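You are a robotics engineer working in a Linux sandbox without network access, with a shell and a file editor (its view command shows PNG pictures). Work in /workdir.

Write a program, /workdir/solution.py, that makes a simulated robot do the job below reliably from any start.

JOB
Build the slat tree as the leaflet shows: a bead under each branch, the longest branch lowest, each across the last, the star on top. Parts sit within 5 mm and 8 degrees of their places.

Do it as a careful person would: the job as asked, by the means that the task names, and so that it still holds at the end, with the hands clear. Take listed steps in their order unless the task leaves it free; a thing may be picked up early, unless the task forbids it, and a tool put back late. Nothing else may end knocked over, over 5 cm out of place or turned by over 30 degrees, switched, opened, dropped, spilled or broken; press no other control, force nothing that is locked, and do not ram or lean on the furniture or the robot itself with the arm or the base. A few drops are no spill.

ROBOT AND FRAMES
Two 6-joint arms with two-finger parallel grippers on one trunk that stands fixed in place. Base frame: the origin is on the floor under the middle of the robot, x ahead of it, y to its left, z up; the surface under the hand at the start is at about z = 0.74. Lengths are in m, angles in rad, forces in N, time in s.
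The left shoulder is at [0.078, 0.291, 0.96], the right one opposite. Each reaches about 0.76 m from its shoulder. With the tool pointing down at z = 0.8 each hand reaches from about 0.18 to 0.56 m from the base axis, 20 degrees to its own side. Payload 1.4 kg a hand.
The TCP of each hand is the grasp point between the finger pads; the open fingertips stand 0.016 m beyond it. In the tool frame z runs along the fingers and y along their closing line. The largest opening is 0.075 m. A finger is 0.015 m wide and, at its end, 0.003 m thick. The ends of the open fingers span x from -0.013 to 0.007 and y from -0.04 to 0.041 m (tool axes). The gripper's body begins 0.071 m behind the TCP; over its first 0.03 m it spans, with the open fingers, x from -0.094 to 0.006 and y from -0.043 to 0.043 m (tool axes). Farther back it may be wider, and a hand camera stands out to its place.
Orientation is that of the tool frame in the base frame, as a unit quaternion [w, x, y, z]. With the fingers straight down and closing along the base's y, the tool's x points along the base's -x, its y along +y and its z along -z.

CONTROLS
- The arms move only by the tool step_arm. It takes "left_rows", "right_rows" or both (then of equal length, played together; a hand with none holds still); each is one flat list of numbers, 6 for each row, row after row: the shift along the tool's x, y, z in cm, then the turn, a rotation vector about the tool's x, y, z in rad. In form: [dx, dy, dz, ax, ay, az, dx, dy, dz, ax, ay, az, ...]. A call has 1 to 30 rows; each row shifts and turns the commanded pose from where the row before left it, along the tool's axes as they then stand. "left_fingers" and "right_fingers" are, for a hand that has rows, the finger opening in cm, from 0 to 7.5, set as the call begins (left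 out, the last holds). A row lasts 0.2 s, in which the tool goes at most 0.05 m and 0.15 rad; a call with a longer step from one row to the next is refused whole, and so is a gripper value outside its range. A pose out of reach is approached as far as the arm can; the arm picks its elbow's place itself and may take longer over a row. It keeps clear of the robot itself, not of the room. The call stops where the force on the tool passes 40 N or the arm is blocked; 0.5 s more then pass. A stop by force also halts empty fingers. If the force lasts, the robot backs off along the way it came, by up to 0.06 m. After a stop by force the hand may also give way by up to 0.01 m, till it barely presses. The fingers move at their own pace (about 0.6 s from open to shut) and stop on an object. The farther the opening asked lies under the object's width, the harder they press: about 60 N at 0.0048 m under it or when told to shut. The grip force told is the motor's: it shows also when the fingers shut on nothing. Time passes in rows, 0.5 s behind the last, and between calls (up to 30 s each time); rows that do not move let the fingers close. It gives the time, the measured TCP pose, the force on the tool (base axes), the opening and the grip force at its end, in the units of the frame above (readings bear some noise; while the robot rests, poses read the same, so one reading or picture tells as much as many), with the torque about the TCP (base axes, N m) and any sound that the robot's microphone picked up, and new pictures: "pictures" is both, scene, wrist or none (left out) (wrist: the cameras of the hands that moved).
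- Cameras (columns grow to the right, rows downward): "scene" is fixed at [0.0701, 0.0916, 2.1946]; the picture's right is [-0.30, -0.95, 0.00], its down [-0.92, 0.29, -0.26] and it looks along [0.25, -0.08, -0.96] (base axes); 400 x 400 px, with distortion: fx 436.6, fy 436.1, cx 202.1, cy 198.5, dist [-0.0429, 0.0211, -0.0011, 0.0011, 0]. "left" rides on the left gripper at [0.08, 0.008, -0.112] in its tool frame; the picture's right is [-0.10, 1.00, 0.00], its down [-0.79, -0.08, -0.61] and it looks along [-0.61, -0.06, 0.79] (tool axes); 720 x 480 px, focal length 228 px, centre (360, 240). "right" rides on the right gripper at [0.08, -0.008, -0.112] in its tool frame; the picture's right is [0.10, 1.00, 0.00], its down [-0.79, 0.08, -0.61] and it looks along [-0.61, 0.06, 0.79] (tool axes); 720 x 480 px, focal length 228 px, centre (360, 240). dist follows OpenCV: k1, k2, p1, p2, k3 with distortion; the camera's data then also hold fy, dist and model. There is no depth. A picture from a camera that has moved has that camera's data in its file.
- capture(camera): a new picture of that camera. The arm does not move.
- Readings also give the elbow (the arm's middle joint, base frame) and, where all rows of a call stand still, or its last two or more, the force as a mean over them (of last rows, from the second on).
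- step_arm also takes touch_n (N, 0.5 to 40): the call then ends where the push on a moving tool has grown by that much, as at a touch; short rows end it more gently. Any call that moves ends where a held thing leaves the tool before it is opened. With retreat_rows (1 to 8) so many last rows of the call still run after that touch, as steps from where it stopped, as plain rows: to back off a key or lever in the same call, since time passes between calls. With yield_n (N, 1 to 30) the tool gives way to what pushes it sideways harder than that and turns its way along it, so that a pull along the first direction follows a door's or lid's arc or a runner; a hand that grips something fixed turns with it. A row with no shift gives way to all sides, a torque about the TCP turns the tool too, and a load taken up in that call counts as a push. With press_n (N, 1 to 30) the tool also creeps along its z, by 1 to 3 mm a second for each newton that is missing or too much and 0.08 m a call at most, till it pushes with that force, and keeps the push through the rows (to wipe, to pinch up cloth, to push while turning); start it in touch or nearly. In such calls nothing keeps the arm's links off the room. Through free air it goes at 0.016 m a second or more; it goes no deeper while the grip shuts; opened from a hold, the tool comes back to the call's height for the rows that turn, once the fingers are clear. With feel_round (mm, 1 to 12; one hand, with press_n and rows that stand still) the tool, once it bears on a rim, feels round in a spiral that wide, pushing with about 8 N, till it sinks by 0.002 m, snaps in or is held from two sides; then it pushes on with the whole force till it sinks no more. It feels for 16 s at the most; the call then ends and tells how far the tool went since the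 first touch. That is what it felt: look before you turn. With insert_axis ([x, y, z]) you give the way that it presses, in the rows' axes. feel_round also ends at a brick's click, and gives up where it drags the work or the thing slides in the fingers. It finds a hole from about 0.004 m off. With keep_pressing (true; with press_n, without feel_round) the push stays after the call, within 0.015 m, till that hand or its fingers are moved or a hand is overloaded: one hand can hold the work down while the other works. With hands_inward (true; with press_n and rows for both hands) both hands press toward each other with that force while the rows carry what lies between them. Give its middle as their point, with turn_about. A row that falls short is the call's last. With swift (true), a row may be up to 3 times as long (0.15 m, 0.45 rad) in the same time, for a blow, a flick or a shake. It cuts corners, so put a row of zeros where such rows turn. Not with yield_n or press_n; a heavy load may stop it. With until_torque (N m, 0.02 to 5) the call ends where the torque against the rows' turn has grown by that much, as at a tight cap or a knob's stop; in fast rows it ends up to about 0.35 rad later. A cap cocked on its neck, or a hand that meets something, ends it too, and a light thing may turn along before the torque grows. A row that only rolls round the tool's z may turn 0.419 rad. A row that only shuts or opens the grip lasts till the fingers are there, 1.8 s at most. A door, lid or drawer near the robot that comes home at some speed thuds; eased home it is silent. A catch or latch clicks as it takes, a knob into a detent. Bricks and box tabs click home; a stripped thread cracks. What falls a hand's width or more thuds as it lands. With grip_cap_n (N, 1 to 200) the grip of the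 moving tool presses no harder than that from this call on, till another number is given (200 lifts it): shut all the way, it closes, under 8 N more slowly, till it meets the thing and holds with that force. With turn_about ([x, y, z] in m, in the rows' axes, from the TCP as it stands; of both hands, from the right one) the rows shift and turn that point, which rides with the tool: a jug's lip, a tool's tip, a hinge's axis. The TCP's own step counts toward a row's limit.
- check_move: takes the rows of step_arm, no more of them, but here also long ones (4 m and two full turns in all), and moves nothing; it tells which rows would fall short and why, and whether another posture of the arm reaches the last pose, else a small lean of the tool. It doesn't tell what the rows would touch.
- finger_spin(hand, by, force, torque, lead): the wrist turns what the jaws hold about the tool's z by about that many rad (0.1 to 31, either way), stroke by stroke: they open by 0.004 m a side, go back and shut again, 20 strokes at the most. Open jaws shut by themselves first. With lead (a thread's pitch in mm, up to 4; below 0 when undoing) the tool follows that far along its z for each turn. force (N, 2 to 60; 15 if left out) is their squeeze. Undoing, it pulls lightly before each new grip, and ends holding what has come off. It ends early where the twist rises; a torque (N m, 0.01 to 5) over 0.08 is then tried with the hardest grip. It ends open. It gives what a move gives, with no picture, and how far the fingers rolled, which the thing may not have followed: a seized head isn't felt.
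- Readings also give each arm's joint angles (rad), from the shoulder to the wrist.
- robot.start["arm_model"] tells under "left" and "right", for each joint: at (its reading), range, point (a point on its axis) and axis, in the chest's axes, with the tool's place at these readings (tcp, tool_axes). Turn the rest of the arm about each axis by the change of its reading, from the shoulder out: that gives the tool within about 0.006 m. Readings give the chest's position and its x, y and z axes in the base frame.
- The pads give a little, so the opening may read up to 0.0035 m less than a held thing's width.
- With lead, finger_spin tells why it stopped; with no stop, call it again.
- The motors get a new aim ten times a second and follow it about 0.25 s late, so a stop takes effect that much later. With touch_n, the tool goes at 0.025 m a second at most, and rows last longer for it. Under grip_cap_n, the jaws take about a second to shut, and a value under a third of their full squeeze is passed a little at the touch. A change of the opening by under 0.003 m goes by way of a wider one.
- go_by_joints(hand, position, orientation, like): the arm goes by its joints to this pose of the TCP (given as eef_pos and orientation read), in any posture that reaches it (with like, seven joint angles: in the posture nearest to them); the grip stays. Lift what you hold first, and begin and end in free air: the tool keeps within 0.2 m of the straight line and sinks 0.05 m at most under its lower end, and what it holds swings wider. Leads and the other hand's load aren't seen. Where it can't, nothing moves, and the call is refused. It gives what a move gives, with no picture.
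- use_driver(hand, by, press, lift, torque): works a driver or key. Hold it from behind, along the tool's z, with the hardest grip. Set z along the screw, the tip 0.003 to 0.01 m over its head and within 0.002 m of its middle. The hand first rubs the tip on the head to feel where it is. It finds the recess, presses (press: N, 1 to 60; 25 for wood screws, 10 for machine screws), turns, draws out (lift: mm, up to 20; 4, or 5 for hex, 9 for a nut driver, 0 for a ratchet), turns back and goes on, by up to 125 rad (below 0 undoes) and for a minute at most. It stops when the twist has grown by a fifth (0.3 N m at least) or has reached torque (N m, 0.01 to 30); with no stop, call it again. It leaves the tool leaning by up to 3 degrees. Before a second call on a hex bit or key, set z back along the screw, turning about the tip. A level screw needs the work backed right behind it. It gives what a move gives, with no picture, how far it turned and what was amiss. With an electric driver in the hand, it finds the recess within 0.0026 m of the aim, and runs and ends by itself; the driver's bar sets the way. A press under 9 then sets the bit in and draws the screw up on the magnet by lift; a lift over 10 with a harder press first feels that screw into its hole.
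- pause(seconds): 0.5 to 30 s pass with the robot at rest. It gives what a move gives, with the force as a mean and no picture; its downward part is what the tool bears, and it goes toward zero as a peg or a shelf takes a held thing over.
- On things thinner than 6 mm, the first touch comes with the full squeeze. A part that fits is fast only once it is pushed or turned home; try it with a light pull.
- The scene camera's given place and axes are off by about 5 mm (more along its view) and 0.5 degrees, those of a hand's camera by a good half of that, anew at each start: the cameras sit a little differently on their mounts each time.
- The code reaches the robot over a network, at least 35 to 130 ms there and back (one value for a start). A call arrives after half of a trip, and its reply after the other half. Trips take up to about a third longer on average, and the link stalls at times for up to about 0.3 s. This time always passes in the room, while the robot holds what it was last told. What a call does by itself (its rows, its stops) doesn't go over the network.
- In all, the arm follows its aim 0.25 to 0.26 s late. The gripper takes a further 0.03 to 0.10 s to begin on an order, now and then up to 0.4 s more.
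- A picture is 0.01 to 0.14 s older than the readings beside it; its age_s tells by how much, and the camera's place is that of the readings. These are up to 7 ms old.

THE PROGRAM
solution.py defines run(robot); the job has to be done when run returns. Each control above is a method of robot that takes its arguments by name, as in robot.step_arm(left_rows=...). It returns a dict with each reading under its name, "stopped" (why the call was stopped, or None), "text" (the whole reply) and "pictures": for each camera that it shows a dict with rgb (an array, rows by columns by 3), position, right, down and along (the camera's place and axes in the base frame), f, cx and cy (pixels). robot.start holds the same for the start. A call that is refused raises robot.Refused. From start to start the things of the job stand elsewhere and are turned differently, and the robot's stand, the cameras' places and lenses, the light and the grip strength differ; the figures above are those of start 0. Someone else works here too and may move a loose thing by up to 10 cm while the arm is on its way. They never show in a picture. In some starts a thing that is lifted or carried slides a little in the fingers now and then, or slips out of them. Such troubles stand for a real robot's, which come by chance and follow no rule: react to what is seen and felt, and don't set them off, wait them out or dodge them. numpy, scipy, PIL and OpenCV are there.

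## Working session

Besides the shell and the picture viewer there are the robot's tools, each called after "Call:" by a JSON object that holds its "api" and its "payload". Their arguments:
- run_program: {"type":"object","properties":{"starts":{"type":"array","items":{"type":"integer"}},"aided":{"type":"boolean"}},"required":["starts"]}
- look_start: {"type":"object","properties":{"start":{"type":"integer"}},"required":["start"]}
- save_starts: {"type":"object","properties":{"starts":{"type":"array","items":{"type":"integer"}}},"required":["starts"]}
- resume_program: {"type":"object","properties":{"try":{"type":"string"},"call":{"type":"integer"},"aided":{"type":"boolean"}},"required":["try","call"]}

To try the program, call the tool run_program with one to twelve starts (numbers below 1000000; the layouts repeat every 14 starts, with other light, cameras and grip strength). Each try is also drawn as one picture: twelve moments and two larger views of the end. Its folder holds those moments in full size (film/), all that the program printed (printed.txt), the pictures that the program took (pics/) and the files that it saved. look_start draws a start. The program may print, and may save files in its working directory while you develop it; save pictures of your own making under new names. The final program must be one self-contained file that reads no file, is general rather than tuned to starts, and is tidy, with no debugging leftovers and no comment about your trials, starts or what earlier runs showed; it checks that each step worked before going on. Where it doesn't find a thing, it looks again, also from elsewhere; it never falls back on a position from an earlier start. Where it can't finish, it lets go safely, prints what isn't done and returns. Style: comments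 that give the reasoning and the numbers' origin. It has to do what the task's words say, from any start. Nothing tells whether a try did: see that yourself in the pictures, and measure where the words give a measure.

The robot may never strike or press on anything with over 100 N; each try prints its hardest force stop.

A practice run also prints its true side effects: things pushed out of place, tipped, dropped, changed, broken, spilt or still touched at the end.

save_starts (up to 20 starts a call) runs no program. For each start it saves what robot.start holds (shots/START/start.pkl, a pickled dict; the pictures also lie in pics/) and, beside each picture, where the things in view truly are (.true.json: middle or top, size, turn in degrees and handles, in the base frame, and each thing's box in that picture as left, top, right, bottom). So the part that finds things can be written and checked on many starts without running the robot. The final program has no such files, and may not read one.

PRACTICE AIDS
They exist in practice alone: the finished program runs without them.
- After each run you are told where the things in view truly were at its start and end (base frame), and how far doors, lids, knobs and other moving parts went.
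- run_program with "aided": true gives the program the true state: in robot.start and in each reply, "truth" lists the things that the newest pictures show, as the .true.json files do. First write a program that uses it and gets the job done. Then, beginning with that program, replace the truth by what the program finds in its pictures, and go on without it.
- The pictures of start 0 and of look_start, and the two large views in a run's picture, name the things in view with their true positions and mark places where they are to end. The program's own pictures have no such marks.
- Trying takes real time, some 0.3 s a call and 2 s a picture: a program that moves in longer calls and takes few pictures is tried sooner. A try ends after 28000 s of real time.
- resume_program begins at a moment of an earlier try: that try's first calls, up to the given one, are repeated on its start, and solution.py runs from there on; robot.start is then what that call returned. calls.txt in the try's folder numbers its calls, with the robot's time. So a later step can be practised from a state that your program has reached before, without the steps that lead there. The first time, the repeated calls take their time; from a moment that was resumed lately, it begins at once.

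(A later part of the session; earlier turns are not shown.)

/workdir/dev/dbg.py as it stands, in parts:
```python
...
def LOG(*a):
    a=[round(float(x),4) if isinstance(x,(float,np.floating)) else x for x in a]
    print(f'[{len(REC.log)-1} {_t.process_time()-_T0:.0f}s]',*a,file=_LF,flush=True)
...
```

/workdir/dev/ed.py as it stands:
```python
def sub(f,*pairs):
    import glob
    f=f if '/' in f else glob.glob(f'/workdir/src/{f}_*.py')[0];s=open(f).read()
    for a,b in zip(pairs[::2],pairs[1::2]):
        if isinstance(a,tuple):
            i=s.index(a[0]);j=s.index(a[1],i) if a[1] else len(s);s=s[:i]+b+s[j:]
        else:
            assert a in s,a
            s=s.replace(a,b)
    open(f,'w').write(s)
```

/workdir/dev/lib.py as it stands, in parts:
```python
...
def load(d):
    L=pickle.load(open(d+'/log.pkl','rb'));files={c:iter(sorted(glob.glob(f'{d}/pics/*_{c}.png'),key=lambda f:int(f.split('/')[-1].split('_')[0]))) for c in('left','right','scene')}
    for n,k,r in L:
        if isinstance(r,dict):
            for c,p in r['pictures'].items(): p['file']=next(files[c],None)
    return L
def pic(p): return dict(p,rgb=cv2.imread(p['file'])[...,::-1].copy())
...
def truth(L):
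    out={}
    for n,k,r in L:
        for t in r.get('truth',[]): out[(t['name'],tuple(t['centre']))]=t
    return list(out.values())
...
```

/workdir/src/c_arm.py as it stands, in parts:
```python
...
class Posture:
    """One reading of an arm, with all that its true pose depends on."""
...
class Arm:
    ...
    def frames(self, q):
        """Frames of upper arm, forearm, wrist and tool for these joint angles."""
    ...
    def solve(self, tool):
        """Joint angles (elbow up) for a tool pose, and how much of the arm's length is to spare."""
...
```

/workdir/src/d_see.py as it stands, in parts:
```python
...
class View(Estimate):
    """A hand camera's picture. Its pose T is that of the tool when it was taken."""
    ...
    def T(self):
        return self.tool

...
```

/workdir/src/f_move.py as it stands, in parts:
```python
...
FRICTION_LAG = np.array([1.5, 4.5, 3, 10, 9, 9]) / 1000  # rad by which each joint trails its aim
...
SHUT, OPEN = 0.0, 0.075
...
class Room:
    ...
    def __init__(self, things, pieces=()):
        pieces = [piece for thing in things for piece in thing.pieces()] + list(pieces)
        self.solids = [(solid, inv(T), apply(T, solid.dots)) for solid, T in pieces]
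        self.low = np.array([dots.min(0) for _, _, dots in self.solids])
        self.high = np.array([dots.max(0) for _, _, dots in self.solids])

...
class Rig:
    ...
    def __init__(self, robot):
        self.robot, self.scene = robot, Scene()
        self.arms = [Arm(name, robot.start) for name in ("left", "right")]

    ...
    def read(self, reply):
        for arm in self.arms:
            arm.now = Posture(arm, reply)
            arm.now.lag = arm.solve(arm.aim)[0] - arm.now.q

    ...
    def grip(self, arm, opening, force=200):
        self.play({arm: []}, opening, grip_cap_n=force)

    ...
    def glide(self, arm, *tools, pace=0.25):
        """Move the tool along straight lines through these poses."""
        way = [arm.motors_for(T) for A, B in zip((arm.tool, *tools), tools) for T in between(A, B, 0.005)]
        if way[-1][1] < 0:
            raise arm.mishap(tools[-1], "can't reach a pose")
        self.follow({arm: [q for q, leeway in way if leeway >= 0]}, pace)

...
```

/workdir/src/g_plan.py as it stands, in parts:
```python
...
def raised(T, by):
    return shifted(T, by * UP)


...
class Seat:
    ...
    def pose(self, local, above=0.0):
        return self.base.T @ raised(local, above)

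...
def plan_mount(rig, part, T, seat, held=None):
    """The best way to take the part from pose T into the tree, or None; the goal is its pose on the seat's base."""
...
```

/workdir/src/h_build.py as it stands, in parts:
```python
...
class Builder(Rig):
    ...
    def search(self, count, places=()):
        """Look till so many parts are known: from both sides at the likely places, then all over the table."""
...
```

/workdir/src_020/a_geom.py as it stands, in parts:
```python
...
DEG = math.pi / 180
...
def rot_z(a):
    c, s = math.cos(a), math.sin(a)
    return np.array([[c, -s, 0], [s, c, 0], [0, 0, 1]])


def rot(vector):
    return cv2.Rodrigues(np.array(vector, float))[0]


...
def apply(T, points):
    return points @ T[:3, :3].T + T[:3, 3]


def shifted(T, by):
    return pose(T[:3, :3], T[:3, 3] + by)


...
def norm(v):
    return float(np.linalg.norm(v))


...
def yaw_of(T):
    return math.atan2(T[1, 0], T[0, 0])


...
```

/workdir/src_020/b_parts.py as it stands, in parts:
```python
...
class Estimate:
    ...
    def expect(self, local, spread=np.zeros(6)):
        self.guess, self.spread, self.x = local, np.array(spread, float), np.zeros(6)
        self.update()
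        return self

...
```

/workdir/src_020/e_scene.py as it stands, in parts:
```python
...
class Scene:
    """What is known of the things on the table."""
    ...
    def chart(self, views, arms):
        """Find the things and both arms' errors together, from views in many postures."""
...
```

```bash
cd /workdir/dev; cat > fr5.py <<'E'
from lib import *
import re
np.set_printoptions(precision=2,suppress=True,linewidth=190)
M=pickle.load(open('fr2.pkl','rb'))
st=pickle.load(open('../shots/16/start.pkl','rb'));arms={n:Arm(n,st) for n in('left','right')}
def jac(a,q):
    p=lambda q:apply(a.frames(q)[-1],[0,0,.02]);return np.array([(p(q+1e-4*e)-p(q))/1e-4 for e in np.eye(6)]).T
S={}
for (run,arm),E in M.items():
    byi={e['i']:k for k,e in enumerate(E)}
    lines=open(f'../runs/{run}/log.txt').read().split('\n')
    for l,l2 in zip(lines,lines[1:]):
        m=re.search(r'\] off (\S+) \[(.*?)\]',l2)
        if m and float(m[1])>0 and ' tree ' in l:
            i=int(l[1:].split()[0]);ds=[np.array(x.split(),float) for x in re.findall(r'd\[(.*?)\]',l)]
            if i-1 in byi and i in byi and len(ds)==3 and norm(ds[2])<10:
                S.setdefault((run,arm),[]).append((i,byi[i],ds[2],ds[1],np.array(m[2].split(),float),m[1]))
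pickle.dump(S,open('fr5.pkl','wb'))
for B in(.0005,.001,.002,.003):
  out=[];A=[];Y=[]
  for key,s in S.items():
    E=M[key];a=arms[key[1]];link=E[0]['q0'];m=link
    for e in E:
        m=e['q0']
        if e['len']>0:
            for q in e['Q'][1:-1]:
                m=np.clip(m,q+e['rq']/1e3-FRICTION_LAG,q+e['rq']/1e3+FRICTION_LAG);link=np.clip(link,m-B,m+B)
        link=np.clip(link,e['q']-B,e['q']+B);e['h']=(e['q']-link)/B
    X=[];y=[]
    for u,v in zip(s,s[1:]):
        if v[0]-u[0]==2:
            e,f=E[u[1]],E[v[1]];J=jac(a,f['q'])
            X.append(np.c_[J*(f['h']-e['h']),J*(f['lag']-e['lag'])*1e3*.1][:3]);y.append((v[2]-u[2])[:3])
    if len(X)>12:
        X=np.vstack(X);y=np.hstack(y);A.append(X);Y.append(y)
        b=np.linalg.solve(X[:,:6].T@X[:,:6]+.1*np.eye(6),X[:,:6].T@y)
        if B==.002:print(key,len(y)//3,b,y.reshape(-1,3).std(0),(y-X[:,:6]@b).reshape(-1,3).std(0))
  X=np.vstack(A);y=np.hstack(Y);b=np.linalg.lstsq(X,y,rcond=None)[0];print(B,b,y.reshape(-1,3).std(0),(y-X@b).reshape(-1,3).std(0))
E
python3 fr5.py
```

```text
0.0005 [ 1.45  0.16  0.08 -0.14  1.06 -2.   -0.18  0.37 -0.04 -0.05 -3.42  1.47] [0.98 1.21 0.54] [0.76 0.89 0.51]
0.001 [ 2.04  0.25  0.09 -0.16  1.18 -1.52 -0.91  0.26 -0.1  -0.03 -2.96  1.07] [0.98 1.21 0.54] [0.69 0.76 0.5 ]
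('020_start19', 'left') 22 [ 1.71  0.21 -0.37 -0.9  -1.19  1.2 ] [0.84 0.89 0.4 ] [0.59 0.73 0.32]
('020_start19', 'right') 17 [ 2.06  0.49  0.33 -0.06 -0.16 -1.42] [1.1  1.19 0.61] [0.73 0.61 0.58]
('020_start20', 'left') 20 [ 2.32  0.31  0.04 -0.14 -0.65 -0.12] [1.11 1.06 0.61] [0.88 0.42 0.57]
('020_start20', 'right') 23 [ 1.73  0.67  0.32  0.05  0.41 -0.56] [0.73 0.93 0.64] [0.5  0.81 0.51]
('020_start22', 'right') 31 [ 2.69  0.43 -0.04 -0.35 -0.5  -2.26] [0.96 1.13 0.56] [0.51 0.73 0.5 ]
('021_start14', 'left') 32 [ 1.9   0.11 -0.07  0.02 -1.51 -2.51] [0.88 1.11 0.52] [0.66 0.78 0.5 ]
('021_start16', 'left') 20 [ 2.52 -0.12 -0.15 -0.47 -0.86  0.42] [0.99 0.94 0.49] [0.57 0.52 0.47]
('021_start16', 'right') 28 [ 2.58  0.3   0.39  0.03 -1.09  0.91] [0.82 1.43 0.34] [0.58 0.73 0.38]
('021_start17', 'left') 20 [ 2.63  0.4   0.05 -0.37  0.51  0.37] [0.95 0.94 0.42] [0.72 0.63 0.39]
('021_start17', 'right') 13 [ 2.39  0.32  0.13 -0.47 -0.12 -0.72] [0.89 1.14 0.38] [0.49 0.58 0.37]
('021_start23', 'left') 19 [ 2.36  0.76  0.4   0.49 -1.19  0.36] [0.86 1.23 0.61] [0.67 0.5  0.49]
('021_start23', 'right') 15 [ 2.3   0.51 -0.2  -0.19 -0.67 -0.88] [0.86 1.25 0.57] [0.49 0.81 0.47]
('021_start26', 'left') 24 [ 2.54  0.59  0.   -0.84  0.01 -1.23] [1.16 1.56 0.51] [1.17 1.01 0.48]
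('021_start26', 'right') 20 [ 2.27  0.36 -0.38 -0.55 -0.64 -1.42] [1.18 1.43 0.58] [0.41 0.67 0.5 ]
('021_start27', 'left') 22 [ 2.3   0.47  0.13 -0.28 -0.51  0.78] [0.94 1.23 0.67] [0.53 0.56 0.63]
0.002 [ 2.3   0.33  0.05 -0.3   1.11 -1.02 -1.3   0.13 -0.12  0.03 -2.79  0.04] [0.98 1.21 0.54] [0.67 0.68 0.49]
0.003 [ 2.44  0.31  0.01 -0.33  1.21 -1.49 -1.2   0.13 -0.12  0.01 -3.02 -0.21] [0.98 1.21 0.54] [0.67 0.69 0.49]
```

```bash
cd /workdir/dev; cat lib.py; cat v3.py; cat dbg.py; cat rec.py; cat ../build.sh
```

```text
import os;os.environ['OMP_NUM_THREADS']='1'
import glob,pickle,json,sys,time
LOG=print
for f in sorted(glob.glob('/workdir/src/*.py')): exec(compile(open(f).read(),f,'exec'))
cv2.setNumThreads(1)
np.set_printoptions(precision=3,suppress=True,linewidth=190)
def load(d):
    L=pickle.load(open(d+'/log.pkl','rb'));files={c:iter(sorted(glob.glob(f'{d}/pics/*_{c}.png'),key=lambda f:int(f.split('/')[-1].split('_')[0]))) for c in('left','right','scene')}
    for n,k,r in L:
        if isinstance(r,dict):
            for c,p in r['pictures'].items(): p['file']=next(files[c],None)
    return L
def pic(p): return dict(p,rgb=cv2.imread(p['file'])[...,::-1].copy())
def sdir(s): return glob.glob(f'/workdir/runs/00[56]_start{s}')[0]
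def truth(L):
    out={}
    for n,k,r in L:
        for t in r.get('truth',[]): out[(t['name'],tuple(t['centre']))]=t
    return list(out.values())
def survey_views(s):
    L=load(sdir(s));st=L[0][2];arms=[Arm(n,st) for n in('left','right')]
    yield arms,truth(L)
    for n,k,r in L:
        for a in arms:
            for row in np.reshape(k.get(a.name+'_rows',[]),(-1,6)): a.aim=a.aim@pose(rot(row[3:]),row[:3]/100)
            a.now=Posture(a,r)
            if k:a.now.lag=a.solve(a.aim)[0]-a.now.q
        for a,o in zip(arms,arms[::-1]): yield View(a,pic(r['pictures'][a.name]),o)
def draw(view,parts,marks=(),sc=2,rgb=None):
    m=view.maps;g=m[...,0];im=np.dstack([g*np.exp(-m[...,2]),g,g*np.exp(m[...,1])]).clip(0,255).astype(np.uint8)
    im=cv2.resize(im,None,fx=sc,fy=sc,interpolation=cv2.INTER_CUBIC)
    for p in parts:
        for so,T in (p.pieces() if hasattr(p,'pieces') else [p]):
            P=apply(T,so.corners)
            if view.ahead(P)[:,2].min()>.01: cv2.polylines(im,[np.int32(((hull_of(view.project(P))+.5)*sc-.5)*8)],True,(255,0,255),1,cv2.LINE_AA,3)
    for k in marks:
        if k.view is view:
            for u in k.pixels: cv2.circle(im,tuple(np.int32((u+.5)*sc)),1,(255,255,0),-1)
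    return im[::-1,::-1].copy()
def calibrated(s):
    G=survey_views(s);arms,tr=next(G);c=pickle.load(open(f'/workdir/dev/cal{s}.pkl','rb'))
    for a,x in zip(arms,c['x']):a.x=x;a.update()
    V=list(G)
    for v,x in zip(V,c['vx']):v.x=x;v.update()
    S=Scene();S.parts=[Part(KIT[k],T) for k,T in c['parts']];S.trays=c['trays'];S.boards=c['boards']
    return arms,V,S,tr
from lib import *
LOG=lambda *a:0
KN={'tree bead':'bead','tree branch':'branch','log slice stand':'stand','square tree trunk':'trunk','tree top star':'star'}
for s in map(int,sys.argv[1:]):
    G=survey_views(s);arms,tr=next(G);V=list(G);t=time.time();S=Scene();S.chart(V,arms);t=time.time()-t
    A=[];B=[];dy=[]
    for p in S.parts:
        c=[q for q in tr if KN.get(q['name'])==p.shape.kind and (p.shape.kind!='branch' or abs(q['size'][0]-p.shape.length)<.005)]
        if not c: print('  no truth',p.shape.name,p.T[:3,3],yaw_of(p.T)/DEG);continue
        q=min(c,key=lambda q:norm(q['centre']-p.T[:3,3]));A.append(p.T[:3,3]);B.append(q['centre'])
        if p.shape.kind in('branch','stand','star'):dy.append((p.shape.kind[:4],round(wrap(yaw_of(p.T)-q['yaw']*DEG,p.shape.period)/DEG,1)))
    A=np.array(A);B=np.array(B);a=A-A.mean(0);b=B-B.mean(0);z=((b[:,0]+1j*b[:,1])*(a[:,0]-1j*a[:,1])).sum()/(a[:,:2]**2).sum()
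    e=a@rot_z(np.angle(z)).T-b
    M=[m for v in V for p in S.parts for m in trace(v,p,S.parts,2)]
    X=np.array([v.x*v.spread for v in V])
    print(s,f'{t:.0f}s n',len(S.parts),'shift',(A-B).mean(0)*1e3,'chest',S.fixtures[-1].T[0,3].round(3),len(S.fixtures),'rot %.2f scale %.4f'%(np.angle(z)/DEG,abs(z)),'max',abs(e).max(0)*1e3,'agree %.2f'%min(agreement(M,p)[0] for p in S.parts),'twist',X[:,:3].std(0)/DEG,X[:,3:].std(0)*1e3,[d for d in dy if d[0]!='bran' or abs(d[1])>1.5],'xmax',[round(float(abs(a.x).max()),1) for a in arms])
    pickle.dump(dict(x=[a.x for a in arms],parts=[(KIT.index(p.shape),p.T) for p in S.parts],trays=S.trays,chest=S.fixtures[-1].T,area=S.area,boards=[f.T for f in S.fixtures if f.shape is BOARD],vx=[v.x for v in V]),open(f'cal{s}.pkl','wb'))

# ---- dev only: logging
MAX_MISHAPS=6
import time as _t
np.set_printoptions(precision=2,suppress=True,linewidth=190)
_LF=open('log.txt','w');_N=[0];_T0=_t.process_time()
def LOG(*a):
    a=[round(float(x),4) if isinstance(x,(float,np.floating)) else x for x in a]
    print(f'[{len(REC.log)-1} {_t.process_time()-_T0:.0f}s]',*a,file=_LF,flush=True)
_KN={'tree bead':'bead','tree branch':'branch','log slice stand':'stand','square tree trunk':'trunk','tree top star':'star'}
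def SHOW(tag,views,parts,marks):
    out=[]
    for p in parts:
        a,n=agreement(marks,p);s=f'{p.shape.kind} {a:.2f}/{n}'
        c=[q for q in REC.last.get('truth',[]) if _KN.get(q['name'])==p.shape.kind]
        if c:
            q=min(c,key=lambda q:norm(q['centre']-p.T[:3,3]));s+=f" d{((p.T[:3,3]-q['centre'])*1e3).round(1)} tilt {math.acos(min(1,abs(p.T[2,2])))/DEG:.1f}/{q['tilt']} yaw {yaw_of(p.T)/DEG:.1f}/{q['yaw']:.0f} z{q['centre'][2]}"
        out.append(s)
    LOG(tag,' | '.join(out));ims=[]
    for v in views[:2]:
        m=v.maps;g=m[...,0];im=np.dstack([g*np.exp(-m[...,2]),g,g*np.exp(m[...,1])]).clip(0,255).astype(np.uint8)
        if not parts:ims.append(im[::-1,::-1]);continue
        o=np.int32(np.clip(v.project(parts[-1].T[:3,3])-[130,170],0,[460,220]));im=cv2.resize(im[o[1]:o[1]+260,o[0]:o[0]+260],None,fx=2,fy=2,interpolation=cv2.INTER_CUBIC)
        for p in parts:
            for so,T in p.pieces():
                P=apply(T,so.corners)
                if v.ahead(P)[:,2].min()>.01: cv2.polylines(im,[np.int32(((hull_of(v.project(P))-o+.5)*2-.5)*8)],True,(255,0,255),1,cv2.LINE_AA,3)
        for k in marks:
            if k.view is v:
                for u in k.pixels: cv2.circle(im,tuple(int(x) for x in (u-o+.5)*2),0,(255,255,0),-1)
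        ims.append(im[::-1,::-1])
    cv2.imwrite(f'show_{len(REC.log)-1:04d}_{tag}.jpg',np.hstack(ims),[1,85])

# ---- dev only: record replies
import pickle as _pk, time as _tm
class _Rec:
    def __init__(s,robot):
        s.r=robot;s.start=robot.start;s.Refused=robot.Refused;s.log=[('start',{},s.slim(robot.start))];s.last=robot.start
    def slim(s,r):
        r=dict(r);r['pictures']={k:{a:b for a,b in p.items() if a!='rgb'} for k,p in (r.get('pictures') or {}).items()};return r
    def __getattr__(s,n):
        def f(**k):
            try: r=getattr(s.r,n)(**k)
            except s.Refused as e:
                s.log.append((n,k,str(e)));raise
            s.log.append((n,k,s.slim(r)));s.last=r;return r
        return f
_run=run
def run(robot):
    global REC
    REC=_Rec(robot)
    try:_run(REC)
    finally:_pk.dump(REC.log,open('log.pkl','wb'))
#!/bin/bash
# build.sh [dev files...]: src + dev extras -> solution.py
cd /workdir; cat src/*.py "$@" > solution.py; python3 -m py_compile solution.py
```

```bash
cd /workdir/dev; cat > e7.py <<'E'
from ed import sub
sub('c','''LINK_MASSES =''','''BACKLASH = 0.0023  # rad either way in the first joint's gear, which no weight takes up
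LINK_MASSES =''',
'''"drag": (np.array([-0.1, -0.13, -0.12, -0.09, -0.2, -0.08]), np.full(6, 0.05)),''','''"drag": (np.array([0, -0.13, -0.12, -0.09, -0.15, -0.08]), np.full(6, 0.05)),''',
'''    def __init__(self, arm, reply):
        w, x, y, z = reply''','''    def __init__(self, arm, reply, before=None):
        w, x, y, z = reply''',
'''        self.q = arm.solve(self.read)[0]
''','''        self.q = arm.solve(self.read)[0]
        if before:
            self.q[0] = np.clip(before.q[0], self.q[0] - BACKLASH, self.q[0] + BACKLASH)
''')
sub('f','arm.now = Posture(arm, reply)','arm.now = Posture(arm, reply, arm.now)',
'''FRICTION_LAG = np.array([1.5, 4.5, 3, 10, 9, 9]) / 1000  # rad by which each joint trails its aim
''','''FRICTION_LAG = np.array([1.1, 4.2, 2.5, 11, 9.5, 10]) / 1000  # rad by which each motor trails its aim
LEAD = FRICTION_LAG + [BACKLASH, 0, 0, 0, 0, 0]
''','q + FRICTION_LAG * arm.heading','q + LEAD * arm.heading',
'aimed ahead by its friction."""','aimed ahead by its friction and backlash."""')
E
python3 e7.py; cat > v4.py <<'E'
from lib import *
import lib
lib.LOG=lambda *a:0
KN={'tree bead':'bead','tree branch':'branch','log slice stand':'stand','square tree trunk':'trunk','tree top star':'star'}
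def sv(d):
    L=load(d)[:25];st=L[0][2];arms=[Arm(n,st) for n in('left','right')];V=[]
    for n,k,r in L:
        for a in arms:
            if k.get('hand')==a.name:a.aim=a.now.read
            for row in np.reshape(k.get(a.name+'_rows',[]),(-1,6)): a.aim=a.aim@pose(rot(row[3:]),row[:3]/100)
            a.now=Posture(a,r,a.now)
            if k:a.now.lag=a.solve(a.aim)[0]-a.now.q
        V+=[View(a,pic(r['pictures'][a.name]),o) for a,o in zip(arms,arms[::-1]) if a.name in r['pictures']]
    return arms,truth(L),V
if __name__=='__main__':
 lib.BACKLASH=float(sys.argv[1])
 for d in sorted(glob.glob('../runs/'+sys.argv[2]+'*')):
    arms,tr,V=sv(d);S=Scene();S.chart(V,arms);A=[];B=[]
    for p in S.parts:
        c=[q for q in tr if KN.get(q['name'])==p.shape.kind and (p.shape.kind!='branch' or abs(q['size'][0]-p.shape.length)<.005)]
        if c:q=min(c,key=lambda q:norm(q['centre']-p.T[:3,3]));A.append(p.T[:3,3]);B.append(q['centre'])
    e=(np.array(A)-B)*1e3;X=np.array([v.x*v.spread for v in V])
    print(d[8:],len(S.parts),'mean',e.mean(0).round(1),'sd',e.std(0).round(2),'twist',X[:,:3].std(0)/DEG,X[:,3:].std(0)*1e3,'x2',[round(float((a.x**2).sum())) for a in arms],arms[0].errors['drag'].round(2))
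E
(python3 v4.py 0 021 > o1.txt 2>&1 & python3 v4.py 0.0023 021 > o2.txt 2>&1; wait); cat o1.txt; echo; cat o2.txt
```

```text
021_start14 17 mean [ 0.1 -0.4 -0. ] sd [0.66 0.39 0.25] twist [0.099 0.058 0.13 ] [0.344 0.601 0.252] x2 [9, 7] [-0.04 -0.14 -0.1  -0.08 -0.17 -0.08]
021_start16 16 mean [ 0.5 -0.7 -0. ] sd [1.53 0.48 0.26] twist [0.076 0.061 0.107] [0.459 0.427 0.275] x2 [8, 8] [-0.01 -0.15 -0.13 -0.09 -0.17 -0.1 ]
021_start17 17 mean [-0.7  0.2 -0. ] sd [0.65 0.51 0.24] twist [0.068 0.049 0.135] [0.39  0.664 0.198] x2 [8, 2] [-0.04 -0.14 -0.1  -0.09 -0.17 -0.1 ]
021_start23 17 mean [-0.3  0.2 -0. ] sd [0.6  0.28 0.27] twist [0.105 0.061 0.141] [0.45  0.517 0.255] x2 [7, 10] [-0.03 -0.15 -0.12 -0.09 -0.17 -0.08]
021_start26 17 mean [-0.1 -0.1 -0. ] sd [0.53 0.65 0.28] twist [0.06  0.057 0.128] [0.338 0.588 0.275] x2 [11, 12] [-0.   -0.13 -0.12 -0.09 -0.17 -0.09]
021_start27 17 mean [-0.7 -0.2  0. ] sd [0.3  0.29 0.36] twist [0.108 0.073 0.154] [0.35  0.65  0.223] x2 [7, 10] [-0.03 -0.13 -0.11 -0.08 -0.18 -0.07]

021_start14 17 mean [ 0.2 -0.4 -0. ] sd [0.67 0.4  0.25] twist [0.081 0.062 0.064] [0.182 0.217 0.246] x2 [8, 6] [ 0.01 -0.14 -0.11 -0.07 -0.18 -0.08]
021_start16 17 mean [ 0.6 -0.8 -0. ] sd [1.4  0.7  0.32] twist [0.062 0.059 0.048] [0.307 0.311 0.304] x2 [9, 9] [-0.01 -0.15 -0.13 -0.1  -0.17 -0.09]
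021_start17 17 mean [-0.6  0.2 -0. ] sd [0.63 0.49 0.23] twist [0.039 0.056 0.056] [0.19  0.253 0.208] x2 [7, 2] [-0.02 -0.14 -0.1  -0.09 -0.17 -0.09]
021_start23 17 mean [-0.2  0.2 -0. ] sd [0.59 0.32 0.27] twist [0.063 0.06  0.073] [0.317 0.208 0.295] x2 [7, 10] [-0.01 -0.15 -0.12 -0.09 -0.17 -0.08]
021_start26 17 mean [ 0.  -0.1 -0. ] sd [0.49 0.6  0.29] twist [0.05  0.057 0.056] [0.259 0.209 0.233] x2 [11, 12] [ 0.01 -0.14 -0.12 -0.08 -0.16 -0.09]
021_start27 17 mean [-0.5 -0.2 -0. ] sd [0.28 0.28 0.36] twist [0.079 0.07  0.062] [0.274 0.327 0.219] x2 [7, 10] [-0.01 -0.14 -0.11 -0.08 -0.19 -0.07]
```

```bash
cd /workdir/dev; sed -i 's/a.now=Posture(a,r)$/a.now=Posture(a,r,a.now)/' lib.py; sed -i 's/^MAX_MISHAPS=6/MAX_MISHAPS=18/' dbg.py; cat > fault.py <<'E'

# ---- dev only: injected faults
_take,_mount=Builder.take,Builder.mount
_cnt={}
_rng=np.random.default_rng(1)
DROPS={('trunk',1):0,('bead',1):0,('bead',5):0.03,('bead',8):0.05,('48 mm branch',1):0.03,('star',1):0}
MOVES={1,5,13}
def _ftake(s,plan):
    _take(s,plan);n=plan.part.shape.name;_cnt[n]=_cnt.get(n,0)+1;arm=plan.grip.arm
    if (n,_cnt[n]) in DROPS:
        if DROPS[n,_cnt[n]]:s.glide(arm,raised(arm.tool,DROPS[n,_cnt[n]]))
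        LOG('FAULT drop',n);s.grip(arm,arm.width+.012);s.grip(arm,SHUT)
def _fmount(s,plan,seat):
    if len(s.tree) in MOVES:
        MOVES.discard(len(s.tree));st=s.tree[0];T=st.T
        for _ in range(30):
            st.expect(shifted(T@pose(rot_z(_rng.uniform(-.2,.2))),rot_z(_rng.uniform(0,6.28))[:,0]*_rng.uniform(.04,.09)))
            seat=s.seat();p=plan_mount(s,plan.part,plan.part.T,seat,plan.grip)
            if p:LOG('FAULT move',(st.T-T)[:2,3]*1e3,(yaw_of(st.T)-yaw_of(T))/DEG);plan=p;break
        else:st.expect(T);seat=s.seat();plan=plan_mount(s,plan.part,plan.part.T,seat,plan.grip)
    return _mount(s,plan,seat)
Builder.take,Builder.mount=_ftake,_fmount
E
cd ..; ./build.sh dev/dbg.py dev/fault.py dev/rec.py; cat src/a_geom.py src/b_parts.py
```

```text
import heapq
import math
from collections import namedtuple
from contextlib import suppress
from functools import cached_property
from itertools import islice, product, takewhile

import cv2
import numpy as np
from scipy.spatial import ConvexHull
from scipy.spatial.distance import cdist
from scipy.spatial.transform import Rotation

# ---------------------------------------------------------------- geometry

DEG = math.pi / 180
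UP = np.array([0.0, 0.0, 1.0])


def rot_x(a):
    c, s = math.cos(a), math.sin(a)
    return np.array([[1, 0, 0], [0, c, -s], [0, s, c]])


def rot_y(a):
    c, s = math.cos(a), math.sin(a)
    return np.array([[c, 0, s], [0, 1, 0], [-s, 0, c]])


def rot_z(a):
    c, s = math.cos(a), math.sin(a)
    return np.array([[c, -s, 0], [s, c, 0], [0, 0, 1]])


def rot(vector):
    return cv2.Rodrigues(np.array(vector, float))[0]


def rotvec(R):
    return Rotation.from_matrix(R).as_rotvec()


def pose(R=np.eye(3), p=(0, 0, 0)):
    T = np.eye(4)
    T[:3, :3], T[:3, 3] = R, p
    return T


def inv(T):
    return pose(T[:3, :3].T, -T[:3, :3].T @ T[:3, 3])


def apply(T, points):
    return points @ T[:3, :3].T + T[:3, 3]


def shifted(T, by):
    return pose(T[:3, :3], T[:3, 3] + by)


def nudge(x):
    """The pose for six numbers: a rotation vector, then a shift."""
    return pose(rot(x[:3]), x[3:])


def twists(T):
    """Turns about a pose's axes and shifts along them, as turns and shifts about the base's origin."""
    R, (x, y, z) = T[:3, :3], T[:3, 3]
    out = np.zeros((6, 6))
    out[:3, :3] = out[3:, 3:] = R
    out[3:, :3] = np.array([[0, -z, y], [z, 0, -x], [-y, x, 0]]) @ R
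    return out


def between(A, B, step):
    """Poses on the straight way from A (left out) to B; 1 rad counts as 0.3 m."""
    turn, shift = rotvec(A[:3, :3].T @ B[:3, :3]), B[:3, 3] - A[:3, 3]
    n = max(1, math.ceil(max(norm(shift), 0.3 * norm(turn)) / step))
    return [pose(A[:3, :3] @ rot(turn * i / n), A[:3, 3] + shift * i / n) for i in range(1, n + 1)]


def norm(v):
    return float(np.linalg.norm(v))


def wrap(a, period=2 * math.pi):
    return (a + period / 2) % period - period / 2


def yaw_of(T):
    return math.atan2(T[1, 0], T[0, 0])


def ramp(x, low, high):
    return np.clip((x - low) / (high - low), 0, 1)


def hand_axes(yaw, lean):
    """Tool axes with a level closing line; the fingers point down and, by lean, toward yaw."""
    return rot_z(yaw) @ rot_y(math.pi - lean)


def box(xs, ys, zs):
    return np.array(list(product(xs, ys, zs)), float)


def circle(radius, z, n=24):
    a = np.arange(n) * 2 * math.pi / n
    return np.c_[radius * np.cos(a), radius * np.sin(a), np.full(n, z)]


class Solid:
    """A convex piece. It gives outlines, hides things from a camera and tells clearances."""

    def __init__(self, *corners):
        self.corners = np.vstack(corners)
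        hull = ConvexHull(self.corners)
        planes = np.unique(hull.equations.round(6), axis=0)
        self.normals, self.offsets = planes[:, :3], planes[:, 3]
        self.middle = self.corners.mean(0)
        self.radius = np.linalg.norm(self.corners - self.middle, axis=1).max()
        gap = 0.005 if np.ptp(self.corners, axis=0).min() < 0.04 else 0.02
        edges = {tuple(sorted((s[i], s[i - 1]))) for s in hull.simplices for i in range(3)}
        dots = np.vstack([np.linspace(a, b, 2 + int(norm(a - b) / gap))
                          for a, b in self.corners[sorted(edges)]])
        self.dots = dots[np.unique((dots / gap).round(), axis=0, return_index=True)[1]]

    def clearance(self, points):
        """Least distance of the points from the solid (never too large; 0.05 m at most)."""
        near = points[((points - self.middle) ** 2).sum(1) < (self.radius + 0.05) ** 2]
        return (near @ self.normals.T + self.offsets).max(1).min(initial=0.05)

    def hides(self, eye, points, grow):
        """Which points the solid, grown by a margin, hides from the eye."""
        height = self.normals @ eye + self.offsets - grow
        slope = (points - eye) @ self.normals.T + 1e-12
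        cross = -height / slope
        enter = np.where(slope < 0, cross, 0).max(1).clip(0)
        return enter < np.where(slope > 0, cross, 1).min(1).clip(max=1)


# ---------------------------------------------------------------- the kit
# All sizes are the kit's own, in m, measured in close pictures of its parts.

TABLE_Z = 0.74
TRAY_HALF, TRAY_FLOOR, TRAY_RIM = (0.153, 0.133), 0.004, 0.014
STAND_RADIUS, STAND_HEIGHT, STAND_DEPTH = 0.0625, 0.036, 0.028
TRUNK_LENGTH, TRUNK_WIDTH = 0.237, 0.010
BEAD_WIDTH, BEAD_HEIGHT = 0.027, 0.016
BRANCH_WIDTH, BRANCH_HEIGHT, BRANCH_POINT = 0.024, 0.012, 0.011
BRANCH_LENGTHS = (0.180, 0.158, 0.136, 0.114, 0.092, 0.070, 0.048)
STAR_HEIGHT, STAR_WIDTH, STAR_DEPTH = 0.062, 0.014, 0.013


class Shape:
    """A part's form about its middle, z up as in the finished tree.

    rims: level rings on its top, as (corners, colour inside). rests: the ways in
    which it can lie, as (turn, height of the middle), the usual one first.
    period: the turn about z after which it looks the same.
    """

    def __init__(self, kind, solids, width=0.0, height=0.0, rests=(), period=0.0, rims=(), length=0.0):
        self.kind, self.solids, self.width, self.height = kind, solids, width, height
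        self.rests, self.period, self.rims, self.length = rests, period, rims, length
        self.corners = np.vstack([s.corners for s in solids])
        self.dots = np.vstack([s.dots for s in solids])
        self.name = f"{length * 1000:.0f} mm branch" if kind == "branch" else kind

    def pieces(self, T):
        return [(solid, T) for solid in self.solids]

    @cached_property
    def core(self):
        """The shape less 3 mm all round: free even where the part is measured to lie against something."""
        return Shape(self.kind, [Solid(self.corners * (1 - 0.003 / abs(self.corners).max(0)))])


def square(side, z):
    return box((-side / 2, side / 2), (-side / 2, side / 2), [z])


def branch_shape(length):
    x, y, z = length / 2, BRANCH_WIDTH / 2, BRANCH_HEIGHT / 2
    slat = Solid(box((-x, x), [0], (-z, z)), box((BRANCH_POINT - x, x - BRANCH_POINT), (-y, y), (-z, z)))
    return Shape("branch", [slat], BRANCH_WIDTH, BRANCH_HEIGHT, [(np.eye(3), z), (rot_x(90 * DEG), y)],
                 math.pi, [(square(0.0105, z), "dark")], length)


def star_solids():
    """Five points (radii 29 and 14 mm, 33 mm up) on a round socket (24 mm wide, 18 mm high)."""
    foot = -STAR_HEIGHT / 2
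    kite = np.array([[r * math.sin(a), y, r * math.cos(a)] for y in (-STAR_WIDTH / 2, STAR_WIDTH / 2)
                     for r, a in ((0.029, 0), (0.014, 36 * DEG), (0.014, -36 * DEG), (0, 0))])
    points = [Solid(kite @ rot_y(72 * DEG * k) + (foot + 0.033) * UP) for k in range(5)]
    return points + [Solid(circle(0.012, foot), circle(0.012, foot + 0.018))]


STAND = Shape("stand", [Solid(*(circle(STAND_RADIUS, z * STAND_HEIGHT) for z in (-0.5, 0.5)))],
              2 * STAND_RADIUS, STAND_HEIGHT, [(np.eye(3), STAND_HEIGHT / 2)], math.pi / 2,
              [(circle(0.0603, STAND_HEIGHT / 2, 48), "light"), (square(0.0105, STAND_HEIGHT / 2 - 0.001), "dark")])
# Both ends of the trunk taper to half its width over their last 4 mm.
TRUNK = Shape("trunk", [Solid(*(square(side * TRUNK_WIDTH, end * (TRUNK_LENGTH / 2 - back))
                                for end in (-1, 1) for side, back in ((0.5, 0), (1, 0.004))))],
              TRUNK_WIDTH, TRUNK_LENGTH, [(rot_y(90 * DEG), TRUNK_WIDTH / 2)], math.pi / 2)
BEAD = Shape("bead", [Solid(*(circle(math.sqrt(BEAD_WIDTH ** 2 / 4 - z * z), z)
                              for z in np.linspace(-0.5, 0.5, 7) * BEAD_HEIGHT))],
             BEAD_WIDTH, BEAD_HEIGHT, [(np.eye(3), BEAD_HEIGHT / 2), (rot_x(90 * DEG), BEAD_WIDTH / 2)],
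             0.0, [(circle(0.0075, BEAD_HEIGHT / 2), "dark")])
BRANCHES = [branch_shape(length) for length in BRANCH_LENGTHS]
STAR = Shape("star", star_solids(), STAR_WIDTH, STAR_HEIGHT,
             [(np.eye(3), STAR_HEIGHT / 2), (rot_x(96.5 * DEG), 0.0105)], math.pi)
# The leaflet's order: stand, trunk, then a bead and a branch seven times, then the star.
STACK = [shape for branch in BRANCHES for shape in (BEAD, branch)] + [STAR]
KIT = [STAND, TRUNK] + STACK


class Estimate:
    """A pose that a fit may change: a first guess, and how far off it may be (rad, m, own axes).

    With a parent (the hand that holds a part, the trunk that bears it) it rides on that.
    """

    parent = None

    def expect(self, local, spread=np.zeros(6)):
        self.guess, self.spread, self.x = local, np.array(spread, float), np.zeros(6)
        self.update()
        return self

    def update(self):
        self.local = self.guess @ nudge(self.x * self.spread)

    @property
    def T(self):
        return self.parent.T @ self.local if self.parent else self.local

    def levers(self):
        """For each estimate that it depends on, how that one's numbers move it."""
        return {self: twists(self.T) * self.spread, **(self.parent.levers() if self.parent else {})}


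class Part(Estimate):
    def __init__(self, shape, local, parent=None):
        self.shape, self.parent = shape, parent
        self.expect(local)

    def attach(self, parent):
        T, self.parent = self.T, parent
        self.expect(inv(parent.T) @ T if parent else T)

    def loosen(self, shift, turn, rise=0.0, tilt=0.0):
        """Let a fit move it: level shift, turn about the vertical, rise and tilt."""
        vertical = np.arange(3) == abs(self.T[2, :3]).argmax()
        spread = np.r_[np.where(vertical, turn, tilt), np.where(vertical, rise, shift)]
        spread[2] *= self.shape.period > 0
        return self.expect(self.local, spread)

    @property
    def xy(self):
        return self.T[:2, 3]

    def pieces(self):
        return self.shape.pieces(self.T)
```

Call:
{"api": "run_program", "payload": {"starts": [1,4,7,10], "aided": true}}

```text
start 1: the program ran to its end; ended at 634 s after 284 calls; force stops 0; side effects: none; picture: runs/022_start1/film.png
truly, at the start (base frame, m): log slice stand middle [0.4, 0.018, 0.758], turned -128.0 degrees; square tree trunk middle [0.463, -0.141, 0.749], turned -90.0 degrees; tree bead middle [0.274, -0.287, 0.748], turned -49.0 degrees; tree branch middle [0.433, 0.183, 0.746], turned -179.0 degrees; tree bead middle [0.329, -0.307, 0.752], turned -122.0 degrees; tree branch middle [0.708, 0.383, 0.746], turned -63.0 degrees; tree bead middle [0.545, -0.319, 0.752], turned -92.0 degrees; tree branch middle [0.333, 0.335, 0.75], turned -90.0 degrees; tree bead middle [0.264, -0.034, 0.748], turned -53.0 degrees; tree branch middle [0.542, 0.351, 0.75], turned -80.0 degrees; tree bead middle [0.559, -0.194, 0.752], turned -110.0 degrees; tree branch middle [0.598, 0.17, 0.746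], turned 71.0 degrees; tree bead middle [0.383, -0.187, 0.752], turned 39.0 degrees; tree branch middle [0.456, 0.31, 0.75], turned 123.0 degrees; tree bead middle [0.408, -0.267, 0.752], turned 58.0 degrees; tree branch middle [0.558, 0.057, 0.746], turned -56.0 degrees
truly, at the end (base frame, m): log slice stand middle [0.4, 0.018, 0.758], turned -128.0 degrees; square tree trunk middle [0.325, -0.073, 0.769], turned -128.0 degrees; tree bead middle [0.274, -0.287, 0.748], turned -49.0 degrees; tree branch middle [0.433, 0.183, 0.746], turned -179.0 degrees; tree bead middle [0.329, -0.307, 0.752], turned -122.0 degrees; tree branch middle [0.708, 0.383, 0.746], turned -63.0 degrees; tree bead middle [0.545, -0.319, 0.752], turned -92.0 degrees; tree branch middle [0.333, 0.335, 0.75], turned -90.0 degrees; tree bead middle [0.388, -0.021, 0.784], turned -3.0 degrees; tree branch middle [0.542, 0.351, 0.75], turned -80.0 degrees; tree bead middle [0.559, -0.194, 0.752], turned -110.0 degrees; tree branch middle [0.598, 0.17, 0.746], turned 71.0 degrees; tree bead middle [0.463, -0.221, 0.752], turned 19.0 degrees; tree branch middle [0.456, 0.31, 0.75], turned 123.0 degrees; tree bead middle [0.408, -0.267, 0.752], turned 58.0 degrees; tree branch middle [0.558, 0.057, 0.746], turned -56.0 degrees
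Trying again: the trunk has slipped out
Trying again: the stand is no longer where it was
Trying again: the bead has slipped out
Trying again: the right hand fell short of its way
Trying again: the right hand is held up
Trying again: the trunk is no longer where it was
Trying again: the trunk is no longer where it was
Trying again: the trunk is no longer where it was
Trying again: the trunk is no longer where it was
Trying again: the trunk is no longer where it was
Trying again: the trunk is no longer where it was
Trying again: the trunk is no longer where it was
Trying again: the trunk is no longer where it was
Trying again: the trunk is no longer where it was
Trying again: the trunk is no longer where it was
Trying again: the trunk is no longer where it was
Trying again: the trunk is no longer where it was
Trying again: the trunk is no longer where it was
Not mounted: bead, 180 mm branch, bead, 158 mm branch, bead, 136 mm branch, bead, 114 mm branch, bead, 92 mm branch, bead, 70 mm branch, bead, 48 mm branch, star

start 4: the program ran to its end; ended at 263 s after 139 calls; force stops 0; side effects: none; picture: runs/022_start4/film.png
truly, at the start (base frame, m): log slice stand middle [0.44, -0.012, 0.758], turned 144.0 degrees; square tree trunk middle [0.408, -0.308, 0.749], turned -90.0 degrees; tree bead middle [0.476, -0.142, 0.748], turned -21.0 degrees; tree branch middle [0.653, 0.283, 0.746], turned 100.0 degrees; tree bead middle [0.252, -0.593, 0.748], turned -157.0 degrees; tree branch middle [0.507, 0.275, 0.75], turned -90.0 degrees; tree bead middle [0.286, -0.153, 0.748], turned -156.0 degrees; tree branch middle [0.291, 0.254, 0.75], turned -84.0 degrees; tree bead middle [0.568, -0.042, 0.748], turned 45.0 degrees; tree branch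 middle [0.412, 0.296, 0.75], turned -73.0 degrees; tree bead middle [0.225, -0.236, 0.748], turned -56.0 degrees; tree branch middle [0.451, 0.163, 0.75], turned -90.0 degrees; tree bead middle [0.454, -0.392, 0.752], turned 0.0 degrees; tree branch middle [0.385, 0.166, 0.75], turned 76.0 degrees; tree bead middle [0.285, -0.048, 0.748], turned -168.0 degrees; tree branch middle [0.357, 0.43, 0.746], turned -51.0 degrees
truly, at the end (base frame, m): log slice stand middle [0.44, -0.012, 0.758], turned 144.0 degrees; square tree trunk middle [0.413, -0.308, 0.749], turned -91.0 degrees; tree bead middle [0.476, -0.142, 0.748], turned -21.0 degrees; tree branch middle [0.653, 0.283, 0.746], turned 100.0 degrees; tree bead middle [0.252, -0.593, 0.748], turned -157.0 degrees; tree branch middle [0.507, 0.275, 0.75], turned -90.0 degrees; tree bead middle [0.286, -0.153, 0.748], turned -156.0 degrees; tree branch middle [0.291, 0.254, 0.75], turned -84.0 degrees; tree bead middle [0.568, -0.042, 0.748], turned 45.0 degrees; tree branch middle [0.412, 0.296, 0.75], turned -73.0 degrees; tree bead middle [0.225, -0.236, 0.748], turned -56.0 degrees; tree branch middle [0.451, 0.163, 0.75], turned -90.0 degrees; tree bead middle [0.454, -0.392, 0.752], turned 0.0 degrees; tree branch middle [0.385, 0.166, 0.75], turned 76.0 degrees; tree bead middle [0.285, -0.048, 0.748], turned -168.0 degrees; tree branch middle [0.357, 0.43, 0.746], turned -51.0 degrees
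Trying again: the trunk has slipped out
Trying again: the trunk is no longer where it was
Trying again: the trunk is no longer where it was
Trying again: the trunk is no longer where it was
Trying again: the trunk is no longer where it was
Trying again: the trunk is no longer where it was
Trying again: the trunk is no longer where it was
Trying again: the trunk is no longer where it was
Trying again: the trunk is no longer where it was
Trying again: the trunk is no longer where it was
Trying again: the trunk is no longer where it was
Trying again: the trunk is no longer where it was
Trying again: the trunk is no longer where it was
Trying again: the trunk is no longer where it was
Trying again: the trunk is no longer where it was
Trying again: the trunk is no longer where it was
Trying again: the trunk is no longer where it was
Trying again: the trunk is no longer where it was
Not mounted: trunk, bead, 180 mm branch, bead, 158 mm branch, bead, 136 mm branch, bead, 114 mm branch, bead, 92 mm branch, bead, 70 mm branch, bead, 48 mm branch, star

start 7: the program ran to its end; ended at 1444 s after 758 calls; force stops 0; side effects: tree star is still touched; picture: runs/022_start7/film.png
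truly, at the start (base frame, m): log slice stand middle [0.355, 0.065, 0.758], turned 12.0 degrees; square tree trunk middle [0.445, -0.25, 0.749], turned -90.0 degrees; tree bead middle [0.691, -0.275, 0.748], turned -174.0 degrees; tree branch middle [0.397, 0.246, 0.75], turned 47.0 degrees; tree bead middle [0.301, -0.546, 0.748], turned 84.0 degrees; tree branch middle [0.555, 0.259, 0.75], turned 84.0 degrees; tree bead middle [0.405, -0.132, 0.748], turned 177.0 degrees; tree branch middle [0.536, 0.075, 0.746], turned -110.0 degrees; tree bead middle [0.597, -0.09, 0.748], turned 176.0 degrees; tree branch middle [0.497, 0.364, 0.75], turned -92.0 degrees; tree bead middle [0.269, -0.425, 0.748], turned 156.0 degrees; tree branch middle [0.493, 0.232, 0.75], turned -92.0 degrees; tree bead middle [0.266, -0.335, 0.748], turned 35.0 degrees; tree branch middle [0.369, 0.372, 0.75], turned -25.0 degrees; tree bead middle [0.322, -0.115, 0.748], turned 166.0 degrees; tree branch middle [0.75, 0.253, 0.746], turned 26.0 degrees
truly, at the end (base frame, m): log slice stand middle [0.356, 0.068, 0.758], turned 12.0 degrees; square tree trunk middle [0.356, 0.067, 0.867], turned 12.0 degrees; tree bead middle [0.355, 0.066, 0.867], turned -124.0 degrees; tree branch middle [0.356, 0.067, 0.798], turned -78.0 degrees; tree bead middle [0.356, 0.067, 0.895], turned -136.0 degrees; tree branch middle [0.356, 0.067, 0.826], turned 12.0 degrees; tree bead middle [0.356, 0.067, 0.839], turned -168.0 degrees; tree branch middle [0.356, 0.067, 0.853], turned -78.0 degrees; tree bead middle [0.356, 0.067, 0.812], turned -121.0 degrees; tree branch middle [0.356, 0.067, 0.881], turned -168.0 degrees; tree bead middle [0.356, 0.067, 0.923], turned -165.0 degrees; tree branch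 middle [0.356, 0.067, 0.909], turned -78.0 degrees; tree bead middle [0.355, 0.067, 0.951], turned -171.0 degrees; tree branch middle [0.356, 0.066, 0.937], turned 12.0 degrees; tree bead middle [0.356, 0.067, 0.784], turned -169.0 degrees; tree branch middle [0.356, 0.066, 0.965], turned -78.0 degrees
Trying again: the trunk has slipped out
Trying again: the stand is no longer where it was
Trying again: the trunk did not go on
Trying again: the bead has slipped out
Trying again: the trunk is no longer where it was
Trying again: the bead has slipped out
Trying again: the bead has slipped out
Trying again: the trunk is no longer where it was
Trying again: the 48 mm branch has slipped out
Trying again: the right hand fell short of its way
Trying again: the right hand fell short of its way
Trying again: the right hand is held up
star: the right hand fell short of its way
Trying again: the star did not go on
Trying again: the trunk is no longer where it was
Trying again: the trunk is no longer where it was
Trying again: the star did not go on
Trying again: the star did not go on
star: the right hand fell short of its way
Trying again: the star did not go on
Not mounted: star

start 10: the program ran to its end; ended at 1792 s after 775 calls; force stops 0; side effects: none; picture: runs/022_start10/film.png
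truly, at the start (base frame, m): log slice stand middle [0.44, 0.027, 0.758], turned -2.0 degrees; square tree trunk middle [0.545, -0.2, 0.749], turned -90.0 degrees; tree bead middle [0.457, -0.083, 0.748], turned 96.0 degrees; tree branch middle [0.56, 0.4, 0.75], turned -89.0 degrees; tree bead middle [0.515, -0.089, 0.748], turned -15.0 degrees; tree branch middle [0.368, 0.356, 0.746], turned -86.0 degrees; tree bead middle [0.492, -0.291, 0.752], turned 19.0 degrees; tree branch middle [0.462, 0.385, 0.75], turned 51.0 degrees; tree bead middle [0.601, -0.327, 0.752], turned 179.0 degrees; tree branch middle [0.647, 0.465, 0.75], turned 171.0 degrees; tree bead middle [0.365, -0.271, 0.748], turned -164.0 degrees; tree branch middle [0.655, 0.127, 0.746], turned -61.0 degrees; tree bead middle [0.502, -0.398, 0.752], turned 167.0 degrees; tree branch middle [0.572, 0.167, 0.746], turned -2.0 degrees; tree bead middle [0.629, -0.278, 0.752], turned 101.0 degrees; tree branch middle [0.455, 0.144, 0.746], turned -177.0 degrees
truly, at the end (base frame, m): log slice stand middle [0.441, 0.027, 0.758], turned -2.0 degrees; square tree trunk middle [0.565, 0.022, 0.768], turned -95.0 degrees; tree bead middle [0.454, 0.033, 0.79], turned 81.0 degrees; tree branch middle [0.454, 0.011, 0.788], turned 180.0 degrees; tree bead middle [0.515, -0.089, 0.748], turned -15.0 degrees; tree branch middle [0.368, 0.356, 0.746], turned -86.0 degrees; tree bead middle [0.492, -0.291, 0.752], turned 19.0 degrees; tree branch middle [0.462, 0.385, 0.75], turned 51.0 degrees; tree bead middle [0.601, -0.327, 0.752], turned 179.0 degrees; tree branch middle [0.647, 0.465, 0.75], turned 171.0 degrees; tree bead middle [0.365, -0.271, 0.748], turned -164.0 degrees; tree branch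 middle [0.655, 0.127, 0.746], turned -61.0 degrees; tree bead middle [0.502, -0.398, 0.752], turned 167.0 degrees; tree branch middle [0.572, 0.167, 0.746], turned -2.0 degrees; tree bead middle [0.629, -0.278, 0.752], turned 101.0 degrees; tree branch middle [0.455, 0.144, 0.746], turned -177.0 degrees
Trying again: the trunk has slipped out
Trying again: the stand is no longer where it was
trunk: the left hand fell short of its way
Trying again: the bead has slipped out
Trying again: the 180 mm branch is not on its seat
Trying again: no 180 mm branch is to be seen
Trying again: no 180 mm branch is to be seen
Trying again: no 180 mm branch is to be seen
Trying again: no 180 mm branch is to be seen
Trying again: no 180 mm branch is to be seen
Trying again: no 180 mm branch is to be seen
Trying again: no 180 mm branch is to be seen
Trying again: no 180 mm branch is to be seen
Trying again: no 180 mm branch is to be seen
Trying again: no 180 mm branch is to be seen
Trying again: no 180 mm branch is to be seen
Trying again: no 180 mm branch is to be seen
Trying again: no 180 mm branch is to be seen
Trying again: no 180 mm branch is to be seen
Not mounted: 180 mm branch, bead, 158 mm branch, bead, 136 mm branch, bead, 114 mm branch, bead, 92 mm branch, bead, 70 mm branch, bead, 48 mm branch, star
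```

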